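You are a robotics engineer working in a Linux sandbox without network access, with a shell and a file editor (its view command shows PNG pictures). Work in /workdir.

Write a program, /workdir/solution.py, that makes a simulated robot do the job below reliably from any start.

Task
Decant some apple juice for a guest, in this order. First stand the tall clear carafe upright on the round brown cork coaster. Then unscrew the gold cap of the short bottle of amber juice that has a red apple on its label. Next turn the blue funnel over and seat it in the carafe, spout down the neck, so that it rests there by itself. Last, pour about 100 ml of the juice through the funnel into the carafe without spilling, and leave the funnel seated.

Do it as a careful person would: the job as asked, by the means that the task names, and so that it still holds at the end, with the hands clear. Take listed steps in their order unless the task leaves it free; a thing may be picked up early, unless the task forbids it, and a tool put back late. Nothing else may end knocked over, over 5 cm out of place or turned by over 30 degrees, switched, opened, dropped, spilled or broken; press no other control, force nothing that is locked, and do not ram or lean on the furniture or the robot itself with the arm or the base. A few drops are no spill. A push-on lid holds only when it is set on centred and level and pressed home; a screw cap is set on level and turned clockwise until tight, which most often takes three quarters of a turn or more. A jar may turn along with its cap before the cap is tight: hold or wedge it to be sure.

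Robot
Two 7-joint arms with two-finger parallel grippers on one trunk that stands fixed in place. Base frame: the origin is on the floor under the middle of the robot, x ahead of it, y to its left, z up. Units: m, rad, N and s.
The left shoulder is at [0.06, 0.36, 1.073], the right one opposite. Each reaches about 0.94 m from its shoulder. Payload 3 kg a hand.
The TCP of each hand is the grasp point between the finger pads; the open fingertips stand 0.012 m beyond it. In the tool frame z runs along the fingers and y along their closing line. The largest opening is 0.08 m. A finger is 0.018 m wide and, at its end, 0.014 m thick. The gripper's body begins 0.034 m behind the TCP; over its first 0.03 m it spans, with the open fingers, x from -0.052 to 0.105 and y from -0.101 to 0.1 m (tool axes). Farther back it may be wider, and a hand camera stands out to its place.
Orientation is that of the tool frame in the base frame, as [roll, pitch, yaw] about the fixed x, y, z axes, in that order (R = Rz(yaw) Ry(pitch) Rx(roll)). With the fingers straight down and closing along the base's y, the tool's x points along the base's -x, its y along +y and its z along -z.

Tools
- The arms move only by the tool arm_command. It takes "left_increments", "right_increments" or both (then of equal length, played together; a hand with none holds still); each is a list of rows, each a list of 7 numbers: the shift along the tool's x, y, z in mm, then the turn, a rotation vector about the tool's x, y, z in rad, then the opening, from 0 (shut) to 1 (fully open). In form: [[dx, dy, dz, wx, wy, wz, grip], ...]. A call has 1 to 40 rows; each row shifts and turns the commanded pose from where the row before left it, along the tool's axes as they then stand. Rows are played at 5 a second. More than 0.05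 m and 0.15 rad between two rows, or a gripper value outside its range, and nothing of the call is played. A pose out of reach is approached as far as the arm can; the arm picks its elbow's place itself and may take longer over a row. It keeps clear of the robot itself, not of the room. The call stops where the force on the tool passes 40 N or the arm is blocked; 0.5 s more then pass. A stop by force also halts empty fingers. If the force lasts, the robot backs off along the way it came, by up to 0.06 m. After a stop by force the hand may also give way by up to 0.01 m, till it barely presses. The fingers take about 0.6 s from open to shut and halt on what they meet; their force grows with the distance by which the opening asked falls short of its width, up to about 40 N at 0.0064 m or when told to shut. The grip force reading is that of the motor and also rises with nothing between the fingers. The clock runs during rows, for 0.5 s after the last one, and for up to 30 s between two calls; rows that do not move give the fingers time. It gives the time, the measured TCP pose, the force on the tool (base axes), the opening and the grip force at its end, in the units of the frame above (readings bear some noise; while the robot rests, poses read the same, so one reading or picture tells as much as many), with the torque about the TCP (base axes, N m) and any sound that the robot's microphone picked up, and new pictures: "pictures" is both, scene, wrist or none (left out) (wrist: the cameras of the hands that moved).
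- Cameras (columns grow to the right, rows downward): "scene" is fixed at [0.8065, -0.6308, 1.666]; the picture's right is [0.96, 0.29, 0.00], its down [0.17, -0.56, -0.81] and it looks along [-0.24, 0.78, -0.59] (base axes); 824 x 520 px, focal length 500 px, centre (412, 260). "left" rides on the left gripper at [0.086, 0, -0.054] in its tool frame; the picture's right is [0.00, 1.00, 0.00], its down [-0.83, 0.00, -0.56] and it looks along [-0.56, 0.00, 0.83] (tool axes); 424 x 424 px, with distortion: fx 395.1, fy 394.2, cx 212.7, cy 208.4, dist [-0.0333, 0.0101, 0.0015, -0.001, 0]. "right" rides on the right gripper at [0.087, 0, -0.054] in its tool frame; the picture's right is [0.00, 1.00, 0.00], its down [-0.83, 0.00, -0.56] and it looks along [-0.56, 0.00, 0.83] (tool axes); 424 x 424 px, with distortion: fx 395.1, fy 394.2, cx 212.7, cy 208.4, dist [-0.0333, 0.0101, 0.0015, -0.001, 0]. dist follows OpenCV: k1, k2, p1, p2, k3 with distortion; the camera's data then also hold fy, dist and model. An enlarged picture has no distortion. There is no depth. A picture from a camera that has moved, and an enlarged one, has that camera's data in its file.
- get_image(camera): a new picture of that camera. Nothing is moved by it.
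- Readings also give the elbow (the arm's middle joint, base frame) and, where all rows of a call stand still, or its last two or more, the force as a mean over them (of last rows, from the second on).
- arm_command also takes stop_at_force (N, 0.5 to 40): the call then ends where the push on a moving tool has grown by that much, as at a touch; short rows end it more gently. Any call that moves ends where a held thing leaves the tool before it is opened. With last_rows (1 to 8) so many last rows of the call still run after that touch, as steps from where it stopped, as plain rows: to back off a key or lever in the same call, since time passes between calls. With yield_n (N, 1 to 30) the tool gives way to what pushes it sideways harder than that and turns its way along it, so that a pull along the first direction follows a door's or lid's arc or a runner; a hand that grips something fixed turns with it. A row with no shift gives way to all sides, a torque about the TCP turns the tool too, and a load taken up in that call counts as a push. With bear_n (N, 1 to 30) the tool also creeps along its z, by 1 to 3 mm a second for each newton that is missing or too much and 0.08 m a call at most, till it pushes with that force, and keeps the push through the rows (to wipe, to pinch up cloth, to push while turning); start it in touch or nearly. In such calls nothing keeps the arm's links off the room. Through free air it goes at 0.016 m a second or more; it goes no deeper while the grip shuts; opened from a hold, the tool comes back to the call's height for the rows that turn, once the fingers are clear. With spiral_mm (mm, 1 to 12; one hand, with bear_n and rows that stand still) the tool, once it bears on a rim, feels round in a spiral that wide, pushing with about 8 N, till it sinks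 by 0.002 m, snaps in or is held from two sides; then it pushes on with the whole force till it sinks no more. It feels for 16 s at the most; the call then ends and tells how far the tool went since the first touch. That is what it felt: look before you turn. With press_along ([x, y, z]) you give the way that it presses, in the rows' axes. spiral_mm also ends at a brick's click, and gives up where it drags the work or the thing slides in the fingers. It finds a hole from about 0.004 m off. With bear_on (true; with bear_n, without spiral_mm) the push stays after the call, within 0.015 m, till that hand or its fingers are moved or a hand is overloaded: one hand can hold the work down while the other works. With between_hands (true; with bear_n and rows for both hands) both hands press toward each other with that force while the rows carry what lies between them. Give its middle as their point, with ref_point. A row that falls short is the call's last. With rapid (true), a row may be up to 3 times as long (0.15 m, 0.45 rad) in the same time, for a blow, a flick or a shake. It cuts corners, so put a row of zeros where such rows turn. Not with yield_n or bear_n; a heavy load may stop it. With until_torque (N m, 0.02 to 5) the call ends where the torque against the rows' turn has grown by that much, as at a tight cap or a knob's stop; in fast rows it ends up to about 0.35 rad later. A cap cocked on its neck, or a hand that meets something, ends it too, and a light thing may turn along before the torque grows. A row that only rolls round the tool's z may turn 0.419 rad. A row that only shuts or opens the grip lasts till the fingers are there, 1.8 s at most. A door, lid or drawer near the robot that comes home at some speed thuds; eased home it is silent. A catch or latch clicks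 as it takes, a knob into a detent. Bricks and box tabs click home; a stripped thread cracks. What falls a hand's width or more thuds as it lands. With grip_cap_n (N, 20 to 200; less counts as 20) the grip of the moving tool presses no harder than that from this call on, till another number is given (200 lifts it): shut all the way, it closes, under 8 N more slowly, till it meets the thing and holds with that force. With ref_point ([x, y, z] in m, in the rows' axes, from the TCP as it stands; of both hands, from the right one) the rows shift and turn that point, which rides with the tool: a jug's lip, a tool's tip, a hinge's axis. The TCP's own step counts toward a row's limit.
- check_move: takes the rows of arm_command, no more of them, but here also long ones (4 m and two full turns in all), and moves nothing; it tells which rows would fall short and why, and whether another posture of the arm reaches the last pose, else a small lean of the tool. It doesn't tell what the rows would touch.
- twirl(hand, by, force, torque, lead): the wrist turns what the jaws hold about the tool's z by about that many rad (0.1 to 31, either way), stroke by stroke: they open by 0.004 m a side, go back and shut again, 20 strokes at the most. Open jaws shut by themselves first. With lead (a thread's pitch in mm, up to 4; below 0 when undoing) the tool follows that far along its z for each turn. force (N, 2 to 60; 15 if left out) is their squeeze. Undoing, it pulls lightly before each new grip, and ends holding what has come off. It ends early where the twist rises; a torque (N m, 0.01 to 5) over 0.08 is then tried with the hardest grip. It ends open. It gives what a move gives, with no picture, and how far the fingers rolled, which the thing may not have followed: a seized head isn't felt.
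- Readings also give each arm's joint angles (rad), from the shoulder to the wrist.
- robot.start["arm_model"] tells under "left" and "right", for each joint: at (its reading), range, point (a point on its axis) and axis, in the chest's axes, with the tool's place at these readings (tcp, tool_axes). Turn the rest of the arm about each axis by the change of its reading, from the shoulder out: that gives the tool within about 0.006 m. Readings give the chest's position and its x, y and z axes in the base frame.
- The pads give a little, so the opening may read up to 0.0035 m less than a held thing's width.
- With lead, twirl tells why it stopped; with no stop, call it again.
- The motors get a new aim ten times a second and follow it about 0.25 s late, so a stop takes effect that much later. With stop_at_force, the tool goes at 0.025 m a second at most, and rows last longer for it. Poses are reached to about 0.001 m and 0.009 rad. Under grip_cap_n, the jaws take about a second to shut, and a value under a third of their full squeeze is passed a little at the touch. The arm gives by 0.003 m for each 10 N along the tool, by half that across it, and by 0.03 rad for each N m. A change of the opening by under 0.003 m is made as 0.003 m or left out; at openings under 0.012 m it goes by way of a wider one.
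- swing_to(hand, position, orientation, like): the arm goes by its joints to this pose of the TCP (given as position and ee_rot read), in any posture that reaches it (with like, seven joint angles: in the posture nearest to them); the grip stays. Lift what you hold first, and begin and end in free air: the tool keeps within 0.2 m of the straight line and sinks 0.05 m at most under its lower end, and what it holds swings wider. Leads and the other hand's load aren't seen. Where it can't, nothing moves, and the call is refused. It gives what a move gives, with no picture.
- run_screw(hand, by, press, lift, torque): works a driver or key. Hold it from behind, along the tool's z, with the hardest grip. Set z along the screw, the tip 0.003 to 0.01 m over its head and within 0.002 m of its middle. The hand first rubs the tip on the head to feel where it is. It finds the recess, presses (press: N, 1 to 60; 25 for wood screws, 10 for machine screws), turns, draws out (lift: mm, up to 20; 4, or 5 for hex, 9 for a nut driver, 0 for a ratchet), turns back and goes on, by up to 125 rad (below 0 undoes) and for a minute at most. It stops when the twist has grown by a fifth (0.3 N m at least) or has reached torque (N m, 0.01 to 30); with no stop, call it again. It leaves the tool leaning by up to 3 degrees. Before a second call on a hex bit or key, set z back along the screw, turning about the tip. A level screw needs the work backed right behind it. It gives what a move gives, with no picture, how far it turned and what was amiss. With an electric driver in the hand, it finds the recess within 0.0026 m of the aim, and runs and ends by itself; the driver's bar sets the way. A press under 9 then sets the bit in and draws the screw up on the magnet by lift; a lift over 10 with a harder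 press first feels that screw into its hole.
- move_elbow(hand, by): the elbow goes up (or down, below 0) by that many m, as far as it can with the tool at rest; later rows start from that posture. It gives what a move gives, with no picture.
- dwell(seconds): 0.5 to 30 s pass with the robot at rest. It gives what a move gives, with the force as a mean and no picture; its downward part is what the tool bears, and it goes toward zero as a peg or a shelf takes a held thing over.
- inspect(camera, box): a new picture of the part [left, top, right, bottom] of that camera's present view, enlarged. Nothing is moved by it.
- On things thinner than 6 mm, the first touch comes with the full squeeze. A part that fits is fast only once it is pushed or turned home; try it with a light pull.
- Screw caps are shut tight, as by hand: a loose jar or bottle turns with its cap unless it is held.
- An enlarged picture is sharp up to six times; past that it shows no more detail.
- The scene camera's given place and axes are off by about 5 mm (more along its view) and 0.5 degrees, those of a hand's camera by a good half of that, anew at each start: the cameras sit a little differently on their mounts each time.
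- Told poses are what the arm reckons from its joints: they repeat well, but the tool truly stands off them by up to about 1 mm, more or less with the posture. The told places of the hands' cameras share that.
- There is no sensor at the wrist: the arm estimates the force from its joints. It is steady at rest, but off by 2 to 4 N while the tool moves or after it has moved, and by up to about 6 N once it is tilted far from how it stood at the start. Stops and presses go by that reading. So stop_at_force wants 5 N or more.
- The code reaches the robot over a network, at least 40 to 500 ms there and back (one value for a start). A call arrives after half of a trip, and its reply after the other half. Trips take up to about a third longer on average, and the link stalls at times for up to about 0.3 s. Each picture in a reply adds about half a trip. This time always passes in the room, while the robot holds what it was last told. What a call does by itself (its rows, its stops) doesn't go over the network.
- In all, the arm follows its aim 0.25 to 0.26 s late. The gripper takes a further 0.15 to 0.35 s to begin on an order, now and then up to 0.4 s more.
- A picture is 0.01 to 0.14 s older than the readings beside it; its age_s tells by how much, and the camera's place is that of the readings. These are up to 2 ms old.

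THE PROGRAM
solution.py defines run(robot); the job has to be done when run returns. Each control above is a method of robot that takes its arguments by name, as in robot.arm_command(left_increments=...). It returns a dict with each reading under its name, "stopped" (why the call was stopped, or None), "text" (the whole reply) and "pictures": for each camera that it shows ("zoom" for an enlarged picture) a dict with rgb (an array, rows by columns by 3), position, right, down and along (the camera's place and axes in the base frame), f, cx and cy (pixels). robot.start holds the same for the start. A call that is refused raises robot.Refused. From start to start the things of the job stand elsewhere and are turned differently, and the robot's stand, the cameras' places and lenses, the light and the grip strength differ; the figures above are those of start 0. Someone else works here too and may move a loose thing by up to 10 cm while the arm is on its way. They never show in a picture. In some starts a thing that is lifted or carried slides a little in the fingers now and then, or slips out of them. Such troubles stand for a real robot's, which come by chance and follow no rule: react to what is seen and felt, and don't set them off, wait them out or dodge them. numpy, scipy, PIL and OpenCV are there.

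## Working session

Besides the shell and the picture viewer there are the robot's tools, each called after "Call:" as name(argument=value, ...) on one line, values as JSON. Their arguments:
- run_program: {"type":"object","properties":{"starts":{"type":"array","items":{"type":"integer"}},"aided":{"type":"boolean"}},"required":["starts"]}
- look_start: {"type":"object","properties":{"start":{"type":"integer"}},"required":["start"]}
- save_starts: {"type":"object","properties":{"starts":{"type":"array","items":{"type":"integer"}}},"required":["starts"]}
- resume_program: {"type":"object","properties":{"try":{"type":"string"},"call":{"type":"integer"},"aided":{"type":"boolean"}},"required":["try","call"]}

Start 0 reads:
time_s: 0.0
left_position: [0.4227, 0.2376, 1.406]
left_ee_rot: [3.141, 0.0, 3.142]
left_ft_force: [0.0, 0.0, 0.0]
left_torque: [0.0, 0.0, 0.0]
left_grip_width: 0.0801
left_gripper_force: 0.0
left_joint angles: [0.164, -0.361, 0.11, 1.562, 0.042, 1.941, 0.281]
left_elbow: [0.0241, 0.357, 1.398]
right_position: [0.4687, -0.1241, 1.381]
right_ee_rot: [-3.14, 0.0, -3.141]
right_ft_force: [0.0, 0.0, 0.0]
right_torque: [0.0, 0.0, 0.0]
right_grip_width: 0.0801
right_gripper_force: 0.0
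right_joint angles: [0.422, -0.131, 0.089, 1.405, 0.01, 1.868, 0.513]
right_elbow: [0.0939, -0.337, 1.3968]
chest position: [-0.0002, 0.0, 1.0729]
chest axes: [[1.0, -0.0002, 0.0], [0.0002, 1.0, 0.0], [0.0, 0.0, 1.0]]
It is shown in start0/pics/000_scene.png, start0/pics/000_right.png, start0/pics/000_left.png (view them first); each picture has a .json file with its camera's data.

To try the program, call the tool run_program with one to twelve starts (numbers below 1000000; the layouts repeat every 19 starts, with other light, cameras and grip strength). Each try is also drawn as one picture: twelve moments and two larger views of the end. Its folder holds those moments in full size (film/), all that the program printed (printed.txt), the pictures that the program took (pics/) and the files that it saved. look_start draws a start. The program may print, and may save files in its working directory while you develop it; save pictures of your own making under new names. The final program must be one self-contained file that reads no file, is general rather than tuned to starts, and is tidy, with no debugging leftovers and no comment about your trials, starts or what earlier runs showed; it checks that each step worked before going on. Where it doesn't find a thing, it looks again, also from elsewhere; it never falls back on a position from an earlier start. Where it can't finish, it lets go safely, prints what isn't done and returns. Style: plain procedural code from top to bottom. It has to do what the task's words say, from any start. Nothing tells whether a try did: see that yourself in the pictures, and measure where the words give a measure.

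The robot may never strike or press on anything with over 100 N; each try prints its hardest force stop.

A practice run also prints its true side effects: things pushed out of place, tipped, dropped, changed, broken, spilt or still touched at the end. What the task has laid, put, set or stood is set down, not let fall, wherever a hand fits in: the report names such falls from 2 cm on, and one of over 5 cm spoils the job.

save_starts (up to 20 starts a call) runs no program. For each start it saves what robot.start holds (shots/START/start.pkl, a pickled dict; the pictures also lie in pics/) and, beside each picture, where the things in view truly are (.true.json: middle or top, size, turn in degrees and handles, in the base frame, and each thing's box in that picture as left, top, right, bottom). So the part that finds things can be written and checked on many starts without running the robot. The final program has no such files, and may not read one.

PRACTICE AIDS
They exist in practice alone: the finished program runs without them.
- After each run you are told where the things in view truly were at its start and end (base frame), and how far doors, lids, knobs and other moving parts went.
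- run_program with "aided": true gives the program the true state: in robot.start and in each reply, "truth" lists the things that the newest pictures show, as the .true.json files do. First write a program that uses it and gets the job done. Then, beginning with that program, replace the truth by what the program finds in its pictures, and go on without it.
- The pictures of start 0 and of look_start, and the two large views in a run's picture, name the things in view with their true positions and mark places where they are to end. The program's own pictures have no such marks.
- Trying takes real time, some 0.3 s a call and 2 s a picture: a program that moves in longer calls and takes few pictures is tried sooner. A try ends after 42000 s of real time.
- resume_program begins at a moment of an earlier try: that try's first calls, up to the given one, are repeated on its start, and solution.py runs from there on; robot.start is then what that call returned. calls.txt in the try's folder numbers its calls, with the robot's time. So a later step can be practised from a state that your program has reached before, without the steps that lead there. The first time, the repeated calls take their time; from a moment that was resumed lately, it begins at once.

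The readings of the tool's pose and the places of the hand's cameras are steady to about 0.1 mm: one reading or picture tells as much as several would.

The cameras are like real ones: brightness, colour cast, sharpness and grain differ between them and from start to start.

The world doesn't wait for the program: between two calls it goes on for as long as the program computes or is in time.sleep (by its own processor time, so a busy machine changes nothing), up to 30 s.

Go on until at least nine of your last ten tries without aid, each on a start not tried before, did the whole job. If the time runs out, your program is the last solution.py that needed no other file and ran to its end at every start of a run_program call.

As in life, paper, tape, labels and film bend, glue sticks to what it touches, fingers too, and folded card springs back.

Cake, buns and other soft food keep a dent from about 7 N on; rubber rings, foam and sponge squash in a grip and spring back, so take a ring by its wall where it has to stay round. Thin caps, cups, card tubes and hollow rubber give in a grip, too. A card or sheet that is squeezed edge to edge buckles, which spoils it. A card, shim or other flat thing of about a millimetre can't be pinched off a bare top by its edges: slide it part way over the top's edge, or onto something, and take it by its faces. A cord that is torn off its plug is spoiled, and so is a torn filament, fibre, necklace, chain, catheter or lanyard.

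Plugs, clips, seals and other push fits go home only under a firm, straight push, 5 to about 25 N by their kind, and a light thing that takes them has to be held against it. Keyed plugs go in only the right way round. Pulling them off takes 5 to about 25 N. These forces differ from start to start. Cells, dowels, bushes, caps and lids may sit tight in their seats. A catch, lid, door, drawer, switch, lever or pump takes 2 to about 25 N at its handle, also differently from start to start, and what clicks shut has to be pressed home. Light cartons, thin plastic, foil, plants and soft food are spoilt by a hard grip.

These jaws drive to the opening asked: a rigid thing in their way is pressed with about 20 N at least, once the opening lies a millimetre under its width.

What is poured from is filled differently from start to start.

```bash
cd /workdir; ls -laR . | head -50; cat start0/pics/*.json; nproc; free -g; python3 -V; pip list 2>/dev/null
```

```text
.:
total 16
drwxr-xr-x  4 agent agent 4096 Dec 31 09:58 .
drwxr-xr-x 22 root  root  4096 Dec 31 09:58 ..
drwxr-xr-x  2 agent agent 4096 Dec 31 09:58 pics
drwxr-xr-x  3 agent agent 4096 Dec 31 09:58 start0

./pics:
total 8
drwxr-xr-x 2 agent agent 4096 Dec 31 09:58 .
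drwxr-xr-x 4 agent agent 4096 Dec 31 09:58 ..

./start0:
total 12
drwxr-xr-x 3 agent agent 4096 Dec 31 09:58 .
drwxr-xr-x 4 agent agent 4096 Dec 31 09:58 ..
drwxr-xr-x 2 agent agent 4096 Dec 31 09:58 pics

./start0/pics:
total 1096
drwxr-xr-x 2 agent agent   4096 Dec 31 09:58 .
drwxr-xr-x 3 agent agent   4096 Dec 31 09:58 ..
-rw-r--r-- 1 agent agent    274 Jan  1  1970 000_left.json
-rw-r--r-- 1 agent agent 214893 Jan  1  1970 000_left.png
-rw-r--r-- 1 agent agent    274 Jan  1  1970 000_right.json
-rw-r--r-- 1 agent agent 205010 Jan  1  1970 000_right.png
-rw-r--r-- 1 agent agent    197 Jan  1  1970 000_scene.json
-rw-r--r-- 1 agent agent 674362 Jan  1  1970 000_scene.png
{"position": [0.336, 0.2376, 1.4593], "right": [0.0007, 1.0, -0.0006], "down": [0.8269, -0.0002, 0.5624], "along": [0.5624, -0.0009, -0.8269], "f": 395.1, "cx": 212.7, "cy": 208.4, "fy": 394.2, "dist": [-0.0333, 0.0101, 0.0015, -0.001, 0], "model": "radial", "age_s": 0.029}{"position": [0.3825, -0.1242, 1.4345], "right": [-0.0001, 1.0, -0.0022], "down": [0.827, 0.0013, 0.5622], "along": [0.5622, -0.0018, -0.827], "f": 395.1, "cx": 212.7, "cy": 208.4, "fy": 394.2, "dist": [-0.0333, 0.0101, 0.0015, -0.001, 0], "model": "radial", "age_s": 0.036}{"position": [0.8065, -0.6308, 1.666], "right": [0.9562, 0.2928, 0.0], "down": [0.1714, -0.5597, -0.8108], "along": [-0.2374, 0.7752, -0.5853], "f": 500.4, "cx": 412.0, "cy": 260.0, "age_s": 0.023}2
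               total        used        free      shared  buff/cache   available
Mem:               3           0           3           0           0           3
Swap:              0           0           0
Python 3.13.15
```

View /workdir/start0/pics/000_scene.png

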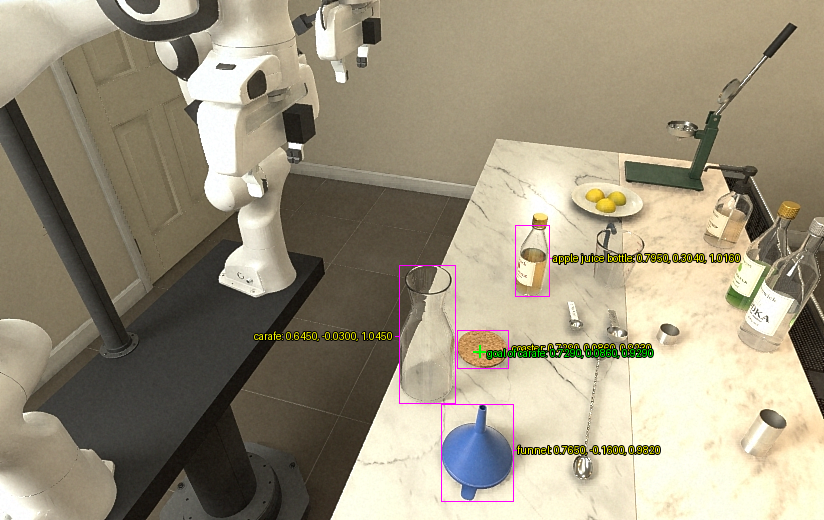

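View /workdir/start0/pics/000_right.png

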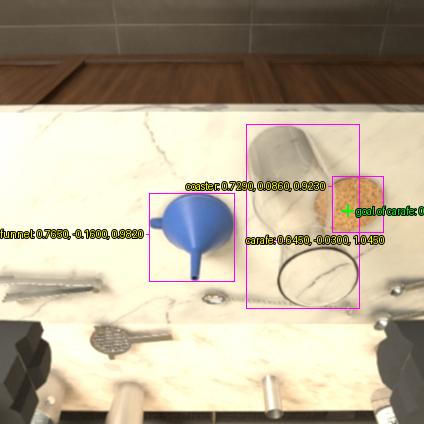

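View /workdir/start0/pics/000_left.png

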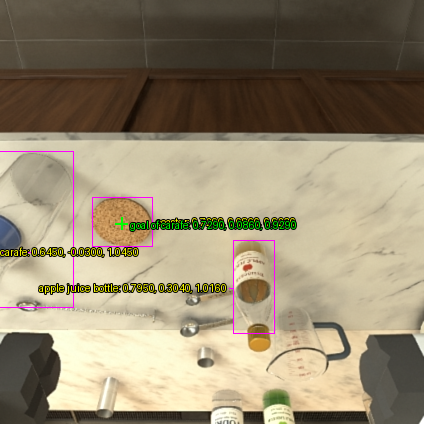

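Call:
save_starts(starts=[0,1,2,3,4,5,6,7,8,9,10,11,12,13,14,15,16,17,18])

```text
shots/0: start.pkl, pics/000_scene.true.json, pics/000_right.true.json, pics/000_left.true.json
shots/1: start.pkl, pics/000_scene.true.json, pics/000_right.true.json, pics/000_left.true.json
shots/2: start.pkl, pics/000_scene.true.json, pics/000_right.true.json, pics/000_left.true.json
shots/3: start.pkl, pics/000_scene.true.json, pics/000_right.true.json, pics/000_left.true.json
shots/4: start.pkl, pics/000_scene.true.json, pics/000_right.true.json, pics/000_left.true.json
shots/5: start.pkl, pics/000_scene.true.json, pics/000_right.true.json, pics/000_left.true.json
shots/6: start.pkl, pics/000_scene.true.json, pics/000_right.true.json, pics/000_left.true.json
shots/7: start.pkl, pics/000_scene.true.json, pics/000_right.true.json, pics/000_left.true.json
shots/8: start.pkl, pics/000_scene.true.json, pics/000_right.true.json, pics/000_left.true.json
shots/9: start.pkl, pics/000_scene.true.json, pics/000_right.true.json, pics/000_left.true.json
shots/10: start.pkl, pics/000_scene.true.json, pics/000_right.true.json, pics/000_left.true.json
shots/11: start.pkl, pics/000_scene.true.json, pics/000_right.true.json, pics/000_left.true.json
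shots/12: start.pkl, pics/000_scene.true.json, pics/000_right.true.json, pics/000_left.true.json
shots/13: start.pkl, pics/000_scene.true.json, pics/000_right.true.json, pics/000_left.true.json
shots/14: start.pkl, pics/000_scene.true.json, pics/000_right.true.json, pics/000_left.true.json
shots/15: start.pkl, pics/000_scene.true.json, pics/000_right.true.json, pics/000_left.true.json
shots/16: start.pkl, pics/000_scene.true.json, pics/000_right.true.json, pics/000_left.true.json
shots/17: start.pkl, pics/000_scene.true.json, pics/000_right.true.json, pics/000_left.true.json
shots/18: start.pkl, pics/000_scene.true.json, pics/000_right.true.json, pics/000_left.true.json
```

```bash
cd /workdir; ls shots/0 shots/0/pics; cat shots/0/pics/*.true.json; python3 -c "
import pickle
d=pickle.load(open('shots/0/start.pkl','rb'))
for k,v in d.items():
    if k=='pictures':
        for c,p in v.items(): print(c,{a:(b.shape if hasattr(b,'shape') and b.size>20 else b) for a,b in p.items()})
    else: print(k,repr(v))
"; python3 -c "import cv2,scipy,numpy,PIL;print(cv2.__version__,scipy.__version__,numpy.__version__)"; python3 -c "import matplotlib"; python3 -c "import mujoco"; python3 -c "import torch"; python3 -c "import sklearn"; which gcc g++
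```

```text
shots/0:
pics
start.pkl

shots/0/pics:
000_left.json
000_left.png
000_left.true.json
000_right.json
000_right.png
000_right.true.json
000_scene.json
000_scene.png
000_scene.true.json
{"time_s": 0.0, "things": [{"name": "carafe", "centre": [0.645, -0.03, 1.045], "size": [0.098, 0.098, 0.25], "yaw": -90.0, "tilt": 0, "foot_top_z": [0.92, 1.17], "box": [-6, 151, 73, 307]}, {"name": "coaster", "centre": [0.729, 0.086, 0.923], "size": [0.1, 0.1, 0.006], "yaw": -177.0, "tilt": 0, "foot_top_z": [0.92, 0.926], "box": [92, 197, 152, 246]}, {"name": "apple juice bottle", "centre": [0.795, 0.304, 1.016], "size": [0.06, 0.06, 0.193], "yaw": -71.0, "tilt": 0, "foot_top_z": [0.92, 1.113], "box": [233, 240, 274, 333]}, {"name": "funnel", "centre": [0.765, -0.16, 0.982], "size": [0.135, 0.115, 0.125], "yaw": -90.0, "tilt": 0, "foot_top_z": [0.92, 1.045]}]}{"time_s": 0.0, "things": [{"name": "carafe", "centre": [0.645, -0.03, 1.045], "size": [0.098, 0.098, 0.25], "yaw": -90.0, "tilt": 0, "foot_top_z": [0.92, 1.17], "box": [246, 124, 359, 308]}, {"name": "coaster", "centre": [0.729, 0.086, 0.923], "size": [0.1, 0.1, 0.006], "yaw": -177.0, "tilt": 0, "foot_top_z": [0.92, 0.926], "box": [332, 176, 383, 232]}, {"name": "apple juice bottle", "centre": [0.795, 0.304, 1.016], "size": [0.06, 0.06, 0.193], "yaw": -71.0, "tilt": 0, "foot_top_z": [0.92, 1.113]}, {"name": "funnel", "centre": [0.765, -0.16, 0.982], "size": [0.135, 0.115, 0.125], "yaw": -90.0, "tilt": 0, "foot_top_z": [0.92, 1.045], "box": [149, 193, 234, 281]}]}{"time_s": 0.0, "things": [{"name": "carafe", "centre": [0.645, -0.03, 1.045], "size": [0.098, 0.098, 0.25], "yaw": -90.0, "tilt": 0, "foot_top_z": [0.92, 1.17], "box": [399, 265, 455, 403]}, {"name": "coaster", "centre": [0.729, 0.086, 0.923], "size": [0.1, 0.1,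 0.006], "yaw": -177.0, "tilt": 0, "foot_top_z": [0.92, 0.926], "box": [457, 330, 508, 368]}, {"name": "apple juice bottle", "centre": [0.795, 0.304, 1.016], "size": [0.06, 0.06, 0.193], "yaw": -71.0, "tilt": 0, "foot_top_z": [0.92, 1.113], "box": [515, 225, 549, 296]}, {"name": "funnel", "centre": [0.765, -0.16, 0.982], "size": [0.135, 0.115, 0.125], "yaw": -90.0, "tilt": 0, "foot_top_z": [0.92, 1.045], "box": [441, 404, 513, 501]}]}stopped None
text 'time_s: 0.0\nleft_position: [0.4227, 0.2376, 1.406]\nleft_ee_rot: [3.141, 0.0, 3.142]\nleft_ft_force: [0.0, 0.0, 0.0]\nleft_torque: [0.0, 0.0, 0.0]\nleft_grip_width: 0.0801\nleft_gripper_force: 0.0\nleft_joint angles: [0.164, -0.361, 0.11, 1.562, 0.042, 1.941, 0.281]\nleft_elbow: [0.0241, 0.357, 1.398]\nright_position: [0.4687, -0.1241, 1.381]\nright_ee_rot: [-3.14, 0.0, -3.141]\nright_ft_force: [0.0, 0.0, 0.0]\nright_torque: [0.0, 0.0, 0.0]\nright_grip_width: 0.0801\nright_gripper_force: 0.0\nright_joint angles: [0.422, -0.131, 0.089, 1.405, 0.01, 1.868, 0.513]\nright_elbow: [0.0939, -0.337, 1.3968]\nchest position: [-0.0002, 0.0, 1.0729]\nchest axes: [[1.0, -0.0002, 0.0], [0.0002, 1.0, 0.0], [0.0, 0.0, 1.0]]'
time_s 0.0
left_position [0.4227, 0.2376, 1.406]
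left_ee_rot [3.141, 0.0, 3.142]
left_ft_force [0.0, 0.0, 0.0]
left_torque [0.0, 0.0, 0.0]
left_grip_width 0.0801
left_gripper_force 0.0
left_joint angles [0.164, -0.361, 0.11, 1.562, 0.042, 1.941, 0.281]
left_elbow [0.0241, 0.357, 1.398]
right_position [0.4687, -0.1241, 1.381]
right_ee_rot [-3.14, 0.0, -3.141]
right_ft_force [0.0, 0.0, 0.0]
right_torque [0.0, 0.0, 0.0]
right_grip_width 0.0801
right_gripper_force 0.0
right_joint angles [0.422, -0.131, 0.089, 1.405, 0.01, 1.868, 0.513]
right_elbow [0.0939, -0.337, 1.3968]
chest position [-0.0002, 0.0, 1.0729]
chest axes [[1.0, -0.0002, 0.0], [0.0002, 1.0, 0.0], [0.0, 0.0, 1.0]]
scene {'position': array([ 0.8065, -0.6308,  1.666 ]), 'right': array([0.9562, 0.2928, 0.    ]), 'down': array([ 0.1714, -0.5597, -0.8108]), 'along': array([-0.2374,  0.7752, -0.5853]), 'f': 500.4, 'cx': 412.0, 'cy': 260.0, 'age_s': 0.023, 'rgb': (520, 824, 3)}
right {'position': array([ 0.3825, -0.1242,  1.4345]), 'right': array([-1.0e-04,  1.0e+00, -2.2e-03]), 'down': array([0.827 , 0.0013, 0.5622]), 'along': array([ 0.5622, -0.0018, -0.827 ]), 'f': 395.1, 'cx': 212.7, 'cy': 208.4, 'fy': 394.2, 'dist': array([-0.0333,  0.0101,  0.0015, -0.001 ,  0.    ]), 'model': 'radial', 'age_s': 0.036, 'rgb': (424, 424, 3)}
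left {'position': array([0.336 , 0.2376, 1.4593]), 'right': array([ 7.e-04,  1.e+00, -6.e-04]), 'down': array([ 8.269e-01, -2.000e-04,  5.624e-01]), 'along': array([ 0.5624, -0.0009, -0.8269]), 'f': 395.1, 'cx': 212.7, 'cy': 208.4, 'fy': 394.2, 'dist': array([-0.0333,  0.0101,  0.0015, -0.001 ,  0.    ]), 'model': 'radial', 'age_s': 0.029, 'rgb': (424, 424, 3)}
arm_model {'left': {'at': [0.16371, -0.36198, 0.10961, 1.5612, 0.04136, 1.94028, 0.28117], 'range': [[-2.86234, 2.86234], [-1.72788, 1.72788], [-2.86234, 2.86234], [0.10472, 3.03687], [-2.86234, 2.86234], [-0.57596, 3.12414], [-3.64774, 2.07694]], 'point': [[0.06, 0.36, 0.0], [0.06, 0.36, 0.0], [-0.0504, 0.3782, 0.2955], [0.0238, 0.3568, 0.3246], [0.3383, 0.2624, 0.5401], [0.3383, 0.2624, 0.5401], [0.4228, 0.238, 0.433]], 'axis': [[0.0, 0.0, -1.0], [0.163, 0.9866, 0.0], [0.3494, -0.0577, -0.9352], [0.2629, 0.964, 0.0387], [-0.8959, 0.2588, -0.361], [0.2775, 0.9607, 0.0001], [0.0001, -0.0002, 1.0]], 'slides': [False, False, False, False, False, False, False], 'tcp': [0.4228, 0.238, 0.333], 'tool_axes': [[-1.0, 0.0001, 0.0001], [0.0001, 1.0, 0.0002], [-0.0001, 0.0002, -1.0]]}, 'right': {'at': [0.4222, -0.13003, 0.08936, 1.40412, 0.01117, 1.86803, 0.5133], 'range': [[-2.86234, 2.86234], [-1.72788, 1.72788], [-2.86234, 2.86234], [0.10472, 3.03687], [-2.86234, 2.86234], [-0.57596, 3.12414], [-3.64774, 2.07694]], 'point': [[0.06, -0.36, 0.0], [0.06, -0.36, 0.0], [0.0226, -0.3768, 0.3133], [0.0939, -0.3367, 0.324], [0.3922, -0.167, 0.515], [0.3922, -0.167, 0.515], [0.4688, -0.1238, 0.4079]], 'axis': [[0.0, 0.0, 1.0], [-0.4097, 0.9122, 0.0], [-0.1183, -0.0531, 0.9916], [-0.4889, 0.8723, -0.0116], [0.8327, 0.4706, 0.2918], [-0.4917, 0.8708, -0.001], [-0.0005, -0.0014, -1.0]], 'slides': [False, False, False, False, False, False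, False], 'tcp': [0.4688, -0.124, 0.3079], 'tool_axes': [[-1.0, -0.0008, 0.0005], [-0.0008, 1.0, -0.0014], [-0.0005, -0.0014, -1.0]]}}
4.12.0 1.16.1 2.3.5Traceback (most recent call last):
  File "<string>", line 1, in <module>
    import matplotlib
ModuleNotFoundError: No module named 'matplotlib'
Traceback (most recent call last):
  File "<string>", line 1, in <module>
    import torch
ModuleNotFoundError: No module named 'torch'
Traceback (most recent call last):
  File "<string>", line 1, in <module>
    import sklearn
ModuleNotFoundError: No module named 'sklearn'
which: no gcc in (/usr/local/sbin:/usr/local/bin:/usr/sbin:/usr/bin:/sbin:/bin)
which: no g++ in (/usr/local/sbin:/usr/local/bin:/usr/sbin:/usr/bin:/sbin:/bin)
```

```bash
cd /workdir; mkdir -p dev; cat > dev/common.py <<'E'
import pickle, json, numpy as np, cv2
def load(s):
    d=pickle.load(open(f'/workdir/shots/{s}/start.pkl','rb'))
    t={}
    for c in ['scene','left','right']:
        for th in json.load(open(f'/workdir/shots/{s}/pics/000_{c}.true.json'))['things']:
            t.setdefault(th['name'],dict(th)); t[th['name']]['box_'+c]=th.get('box')
    return d,t
def save(name,rgb): cv2.imwrite(name,np.ascontiguousarray(rgb[...,::-1]) if rgb.ndim==3 else rgb)
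def grid(ims,n):
    ims=list(ims)
    h=max(i.shape[0] for i in ims); w=max(i.shape[1] for i in ims)
    ims=[np.pad(i if i.ndim==3 else np.dstack([i]*3),((0,h-i.shape[0]),(0,w-i.shape[1]),(0,0))) for i in ims]
    while len(ims)%n: ims.append(np.zeros_like(ims[0]))
    return np.vstack([np.hstack(ims[i:i+n]) for i in range(0,len(ims),n)])
E
cd dev; python3 -c "
from common import *
ims=[]
for s in range(19):
    d,t=load(s)
    print(s,'chest',d['chest position'],np.round(d['chest axes'][0],3),'L',d['left_position'],'R',d['right_position'],'cam',d['pictures']['scene']['position'],d['pictures']['scene']['along'],d['pictures']['scene']['f'])
    for k,v in t.items(): print('    ',k,v['centre'],v['size'],v['yaw'],v['tilt'],v['foot_top_z'])
    im=d['pictures']['scene']['rgb'].copy(); cv2.putText(im,str(s),(10,40),0,1.3,(255,0,0),3); ims.append(im)
for i in range(0,19,4): save(f'sc{i}.png',grid(ims[i:i+4],2))
"
```

```text
0 chest [-0.0002, 0.0, 1.0729] [ 1. -0.  0.] L [0.4227, 0.2376, 1.406] R [0.4687, -0.1241, 1.381] cam [ 0.8065 -0.6308  1.666 ] [-0.2374  0.7752 -0.5853] 500.4
     carafe [0.645, -0.03, 1.045] [0.098, 0.098, 0.25] -90.0 0 [0.92, 1.17]
     coaster [0.729, 0.086, 0.923] [0.1, 0.1, 0.006] -177.0 0 [0.92, 0.926]
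     apple juice bottle [0.795, 0.304, 1.016] [0.06, 0.06, 0.193] -71.0 0 [0.92, 1.113]
     funnel [0.765, -0.16, 0.982] [0.135, 0.115, 0.125] -90.0 0 [0.92, 1.045]
1 chest [0.0, 0.0002, 1.0731] [ 1. -0.  0.] L [0.4442, 0.196, 1.3811] R [0.3091, -0.1313, 1.4854] cam [0.9337 0.5565 1.6688] [-0.4603 -0.6934 -0.5543] 507.5
     carafe [0.595, -0.08, 1.045] [0.098, 0.098, 0.25] -90.0 0 [0.92, 1.17]
     coaster [0.749, 0.059, 0.923] [0.1, 0.1, 0.006] 170.0 0 [0.92, 0.926]
     apple juice bottle [0.622, 0.033, 1.016] [0.06, 0.06, 0.193] 59.0 0 [0.92, 1.113]
     funnel [0.715, -0.21, 0.982] [0.135, 0.115, 0.125] -90.0 0 [0.92, 1.045]
     apple juice bottle cap [0.622, 0.033, 1.106] [0.031, 0.031, 0.02] 59.0 0 [1.096, 1.116]
2 chest [0.0001, -0.0001, 1.0729] [1. 0. 0.] L [0.3098, 0.1302, 1.4681] R [0.3895, -0.1294, 1.4046] cam [ 0.2933 -0.6358  1.7558] [ 0.448   0.649  -0.6148] 681.0
     carafe [0.645, -0.13, 1.045] [0.098, 0.098, 0.25] -90.0 0 [0.92, 1.17]
     coaster [0.815, -0.045, 0.923] [0.1, 0.1, 0.006] 128.0 0 [0.92, 0.926]
     apple juice bottle [0.84, 0.252, 1.016] [0.06, 0.06, 0.193] 165.0 0 [0.92, 1.113]
     funnel [0.765, -0.26, 0.982] [0.135, 0.115, 0.125] -90.0 0 [0.92, 1.045]
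3 chest [0.0001, 0.0001, 1.0731] [ 1. -0.  0.] L [0.4761, 0.3518, 1.4052] R [0.4094, -0.0341, 1.381] cam [ 0.4115 -0.6049  1.7146] [ 0.1895  0.7694 -0.61  ] 582.6
     carafe [0.595, -0.03, 1.045] [0.098, 0.098, 0.25] -90.0 0 [0.92, 1.17]
     coaster [0.67, 0.136, 0.923] [0.1, 0.1, 0.006] 145.0 0 [0.92, 0.926]
     apple juice bottle [0.727, 0.484, 1.016] [0.06, 0.06, 0.193] 9.0 0 [0.92, 1.113]
     funnel [0.715, -0.16, 0.982] [0.135, 0.115, 0.125] -90.0 0 [0.92, 1.045]
     apple juice bottle cap [0.727, 0.484, 1.106] [0.031, 0.031, 0.02] 9.0 0 [1.096, 1.116]
4 chest [0.0001, -0.0002, 1.073] [ 1. -0.  0.] L [0.4439, 0.1962, 1.421] R [0.3258, -0.0795, 1.4279] cam [ 0.1759 -0.6349  1.709 ] [ 0.4596  0.678  -0.5737] 633.8
     carafe [0.545, -0.13, 1.045] [0.098, 0.098, 0.25] -90.0 0 [0.92, 1.17]
     coaster [0.677, 0.039, 0.923] [0.1, 0.1, 0.006] 136.0 0 [0.92, 0.926]
     apple juice bottle [0.697, 0.367, 1.016] [0.06, 0.06, 0.193] -153.0 0 [0.92, 1.113]
     funnel [0.665, -0.26, 0.982] [0.135, 0.115, 0.125] -90.0 0 [0.92, 1.045]
     apple juice bottle cap [0.697, 0.367, 1.106] [0.031, 0.031, 0.02] -153.0 0 [1.096, 1.116]
5 chest [-0.0, 0.0, 1.073] [ 1. -0.  0.] L [0.4437, 0.1957, 1.381] R [0.4522, -0.176, 1.3809] cam [ 0.823  -1.5471  1.4818] [-0.1999  0.966  -0.1641] 714.3
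     carafe [0.545, -0.08, 1.045] [0.098, 0.098, 0.25] -90.0 0 [0.92, 1.17]
     coaster [0.591, 0.049, 0.923] [0.1, 0.1, 0.006] 177.0 0 [0.92, 0.926]
     apple juice bottle [0.692, 0.146, 1.016] [0.06, 0.06, 0.193] 169.0 0 [0.92, 1.113]
     funnel [0.665, -0.21, 0.982] [0.135, 0.115, 0.125] -90.0 0 [0.92, 1.045]
     apple juice bottle cap [0.692, 0.146, 1.106] [0.031, 0.031, 0.02] 169.0 0 [1.096, 1.116]
6 chest [0.0001, -0.0, 1.073] [ 1. -0.  0.] L [0.3555, 0.2048, 1.4625] R [0.3942, -0.1163, 1.4119] cam [ 0.718  -0.124   2.0719] [-0.1839  0.1839 -0.9656] 477.2
     carafe [0.645, -0.03, 1.045] [0.098, 0.098, 0.25] -90.0 0 [0.92, 1.17]
     coaster [0.826, 0.065, 0.923] [0.1, 0.1, 0.006] -140.0 0 [0.92, 0.926]
     apple juice bottle [0.64, 0.451, 1.016] [0.06, 0.06, 0.193] 69.0 0 [0.92, 1.113]
     funnel [0.765, -0.16, 0.982] [0.135, 0.115, 0.125] -90.0 0 [0.92, 1.045]
7 chest [-0.0001, 0.0001, 1.0731] [ 1. -0.  0.] L [0.3522, 0.2102, 1.4487] R [0.4648, -0.1385, 1.3809] cam [ 0.7198 -0.1835  2.0287] [-0.1547  0.2888 -0.9448] 496.3
     carafe [0.595, -0.03, 1.045] [0.098, 0.098, 0.25] -90.0 0 [0.92, 1.17]
     coaster [0.734, 0.095, 0.923] [0.1, 0.1, 0.006] -53.0 0 [0.92, 0.926]
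     apple juice bottle [0.579, 0.377, 1.016] [0.06, 0.06, 0.193] 30.0 0 [0.92, 1.113]
     funnel [0.715, -0.16, 0.982] [0.135, 0.115, 0.125] -90.0 0 [0.92, 1.045]
     apple juice bottle cap [0.579, 0.377, 1.106] [0.031, 0.031, 0.02] 30.0 0 [1.096, 1.116]
8 chest [-0.0, 0.0, 1.0731] [1. 0. 0.] L [0.4399, 0.2036, 1.381] R [0.4417, -0.1998, 1.4089] cam [0.5731 0.1295 2.0461] [-0.0501 -0.2052 -0.9774] 714.3
     carafe [0.595, -0.13, 1.045] [0.098, 0.098, 0.25] -90.0 0 [0.92, 1.17]
     coaster [0.775, -0.09, 0.923] [0.1, 0.1, 0.006] -47.0 0 [0.92, 0.926]
     apple juice bottle [0.701, 0.133, 1.016] [0.06, 0.06, 0.193] -2.0 0 [0.92, 1.113]
     funnel [0.715, -0.26, 0.982] [0.135, 0.115, 0.125] -90.0 0 [0.92, 1.045]
     apple juice bottle cap [0.701, 0.133, 1.106] [0.031, 0.031, 0.02] -2.0 0 [1.096, 1.116]
9 chest [-0.0001, -0.0001, 1.0731] [1. 0. 0.] L [0.4342, 0.2148, 1.4061] R [0.4576, -0.1612, 1.3809] cam [0.4549 0.0752 2.0502] [ 0.1736 -0.1148 -0.9781] 714.3
     carafe [0.595, -0.08, 1.045] [0.098, 0.098, 0.25] -90.0 0 [0.92, 1.17]
     coaster [0.738, -0.042, 0.923] [0.1, 0.1, 0.006] -42.0 0 [0.92, 0.926]
     apple juice bottle [0.697, 0.244, 1.016] [0.06, 0.06, 0.193] -51.0 0 [0.92, 1.113]
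     funnel [0.715, -0.21, 0.982] [0.135, 0.115, 0.125] -90.0 0 [0.92, 1.045]
     apple juice bottle cap [0.697, 0.244, 1.106] [0.031, 0.031, 0.02] -51.0 0 [1.096, 1.116]
10 chest [0.0001, -0.0001, 1.073] [ 1. -0.  0.] L [0.4301, 0.3614, 1.4337] R [0.409, -0.0346, 1.3807] cam [0.3243 0.0222 2.0943] [ 0.3181  0.1226 -0.9401] 714.3
     carafe [0.595, -0.03, 1.045] [0.098, 0.098, 0.25] -90.0 0 [0.92, 1.17]
     coaster [0.627, 0.294, 0.923] [0.1, 0.1, 0.006] -45.0 0 [0.92, 0.926]
     apple juice bottle [0.687, 0.493, 1.016] [0.06, 0.06, 0.193] -102.0 0 [0.92, 1.113]
     funnel [0.715, -0.16, 0.982] [0.135, 0.115, 0.125] -90.0 0 [0.92, 1.045]
     apple juice bottle cap [0.687, 0.493, 1.106] [0.031, 0.031, 0.02] -102.0 0 [1.096, 1.116]
11 chest [-0.0001, -0.0, 1.073] [ 1. -0.  0.] L [0.4065, 0.2659, 1.3802] R [0.467, -0.1307, 1.3807] cam [ 1.2409 -1.1638  2.0618] [-0.4226  0.7144 -0.5577] 714.3
     carafe [0.595, -0.08, 1.045] [0.098, 0.098, 0.25] -90.0 0 [0.92, 1.17]
     coaster [0.638, 0.116, 0.923] [0.1, 0.1, 0.006] -55.0 0 [0.92, 0.926]
     apple juice bottle [0.661, 0.363, 1.016] [0.06, 0.06, 0.193] 105.0 0 [0.92, 1.113]
     funnel [0.715, -0.21, 0.982] [0.135, 0.115, 0.125] -90.0 0 [0.92, 1.045]
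     apple juice bottle cap [0.661, 0.363, 1.106] [0.031, 0.031, 0.02] 105.0 0 [1.096, 1.116]
12 chest [0.0001, 0.0001, 1.0729] [1. 0. 0.] L [0.4428, 0.199, 1.412] R [0.3498, -0.2142, 1.4506] cam [ 0.9871 -0.4329  1.8499] [-0.5113  0.3987 -0.7613] 510.0
     carafe [0.595, -0.08, 1.045] [0.098, 0.098, 0.25] -90.0 0 [0.92, 1.17]
     coaster [0.787, -0.008, 0.923] [0.1, 0.1, 0.006] -79.0 0 [0.92, 0.926]
     apple juice bottle [0.559, 0.045, 1.016] [0.06, 0.06, 0.193] -106.0 0 [0.92, 1.113]
     funnel [0.715, -0.21, 0.982] [0.135, 0.115, 0.125] -90.0 0 [0.92, 1.045]
     apple juice bottle cap [0.559, 0.045, 1.106] [0.031, 0.031, 0.02] -106.0 0 [1.096, 1.116]
13 chest [0.0001, -0.0001, 1.0729] [ 1. -0.  0.] L [0.3176, 0.1096, 1.462] R [0.3652, -0.1873, 1.4551] cam [ 0.257  -1.0498  1.8086] [ 0.2361  0.8306 -0.5044] 714.3
     carafe [0.545, -0.13, 1.045] [0.098, 0.098, 0.25] -90.0 0 [0.92, 1.17]
     coaster [0.712, -0.089, 0.923] [0.1, 0.1, 0.006] 49.0 0 [0.92, 0.926]
     apple juice bottle [0.683, 0.194, 1.016] [0.06, 0.06, 0.193] -146.0 0 [0.92, 1.113]
     funnel [0.665, -0.26, 0.982] [0.135, 0.115, 0.125] -90.0 0 [0.92, 1.045]
14 chest [0.0, -0.0, 1.0729] [1. 0. 0.] L [0.3014, 0.1479, 1.4595] R [0.3116, -0.1253, 1.4614] cam [0.3631 0.0711 2.0389] [ 0.241  -0.0883 -0.9665] 714.3
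     carafe [0.595, -0.08, 1.045] [0.098, 0.098, 0.25] -90.0 0 [0.92, 1.17]
     coaster [0.757, -0.035, 0.923] [0.1, 0.1, 0.006] 17.0 0 [0.92, 0.926]
     apple juice bottle [0.671, 0.19, 1.016] [0.06, 0.06, 0.193] 81.0 0 [0.92, 1.113]
     funnel [0.715, -0.21, 0.982] [0.135, 0.115, 0.125] -90.0 0 [0.92, 1.045]
15 chest [-0.0004, 0.0001, 1.0729] [1. 0. 0.] L [0.3645, 0.1886, 1.4569] R [0.3839, -0.1455, 1.4149] cam [1.3247 0.6518 2.0788] [-0.5467 -0.484  -0.6833] 696.5
     carafe [0.645, -0.13, 1.045] [0.098, 0.098, 0.25] -90.0 0 [0.92, 1.17]
     coaster [0.8, -0.04, 0.923] [0.1, 0.1, 0.006] -171.0 0 [0.92, 0.926]
     apple juice bottle [0.78, 0.391, 1.016] [0.06, 0.06, 0.193] 125.0 0 [0.92, 1.113]
     funnel [0.765, -0.26, 0.982] [0.135, 0.115, 0.125] -90.0 0 [0.92, 1.045]
16 chest [0.0001, -0.0001, 1.0732] [1. 0. 0.] L [0.495, 0.2575, 1.3808] R [0.3105, -0.1285, 1.4518] cam [ 0.5678 -0.7338  1.669 ] [-0.0274  0.8325 -0.5534] 551.0
     carafe [0.645, -0.08, 1.045] [0.098, 0.098, 0.25] -90.0 0 [0.92, 1.17]
     coaster [0.735, 0.086, 0.923] [0.1, 0.1, 0.006] -121.0 0 [0.92, 0.926]
     apple juice bottle [0.684, 0.283, 1.016] [0.06, 0.06, 0.193] -134.0 0 [0.92, 1.113]
     funnel [0.765, -0.21, 0.982] [0.135, 0.115, 0.125] -90.0 0 [0.92, 1.045]
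     apple juice bottle cap [0.684, 0.283, 1.106] [0.031, 0.031, 0.02] -134.0 0 [1.096, 1.116]
17 chest [-0.0, -0.0002, 1.073] [ 1. -0.  0.] L [0.4411, 0.2009, 1.4098] R [0.4635, -0.1433, 1.3813] cam [ 0.3907 -0.0433  2.022 ] [ 0.2332  0.0826 -0.9689] 714.3
     carafe [0.645, -0.03, 1.045] [0.098, 0.098, 0.25] -90.0 0 [0.92, 1.17]
     coaster [0.729, 0.178, 0.923] [0.1, 0.1, 0.006] 96.0 0 [0.92, 0.926]
     apple juice bottle [0.617, 0.243, 1.016] [0.06, 0.06, 0.193] -94.0 0 [0.92, 1.113]
     funnel [0.765, -0.16, 0.982] [0.135, 0.115, 0.125] -90.0 0 [0.92, 1.045]
     apple juice bottle cap [0.617, 0.243, 1.106] [0.031, 0.031, 0.02] -94.0 0 [1.096, 1.116]
18 chest [0.0, -0.0, 1.0731] [1. 0. 0.] L [0.4243, 0.3273, 1.4336] R [0.3246, -0.0884, 1.4684] cam [ 0.1081 -0.8332  1.8734] [ 0.3791  0.7333 -0.5644] 714.3
     carafe [0.545, -0.03, 1.045] [0.098, 0.098, 0.25] -90.0 0 [0.92, 1.17]
     coaster [0.701, 0.015, 0.923] [0.1, 0.1, 0.006] -23.0 0 [0.92, 0.926]
     apple juice bottle [0.604, 0.353, 1.016] [0.06, 0.06, 0.193] -103.0 0 [0.92, 1.113]
     funnel [0.665, -0.16, 0.982] [0.135, 0.115, 0.125] -90.0 0 [0.92, 1.045]
     apple juice bottle cap [0.604, 0.353, 1.106] [0.031, 0.031, 0.02] -103.0 0 [1.096, 1.116]
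```

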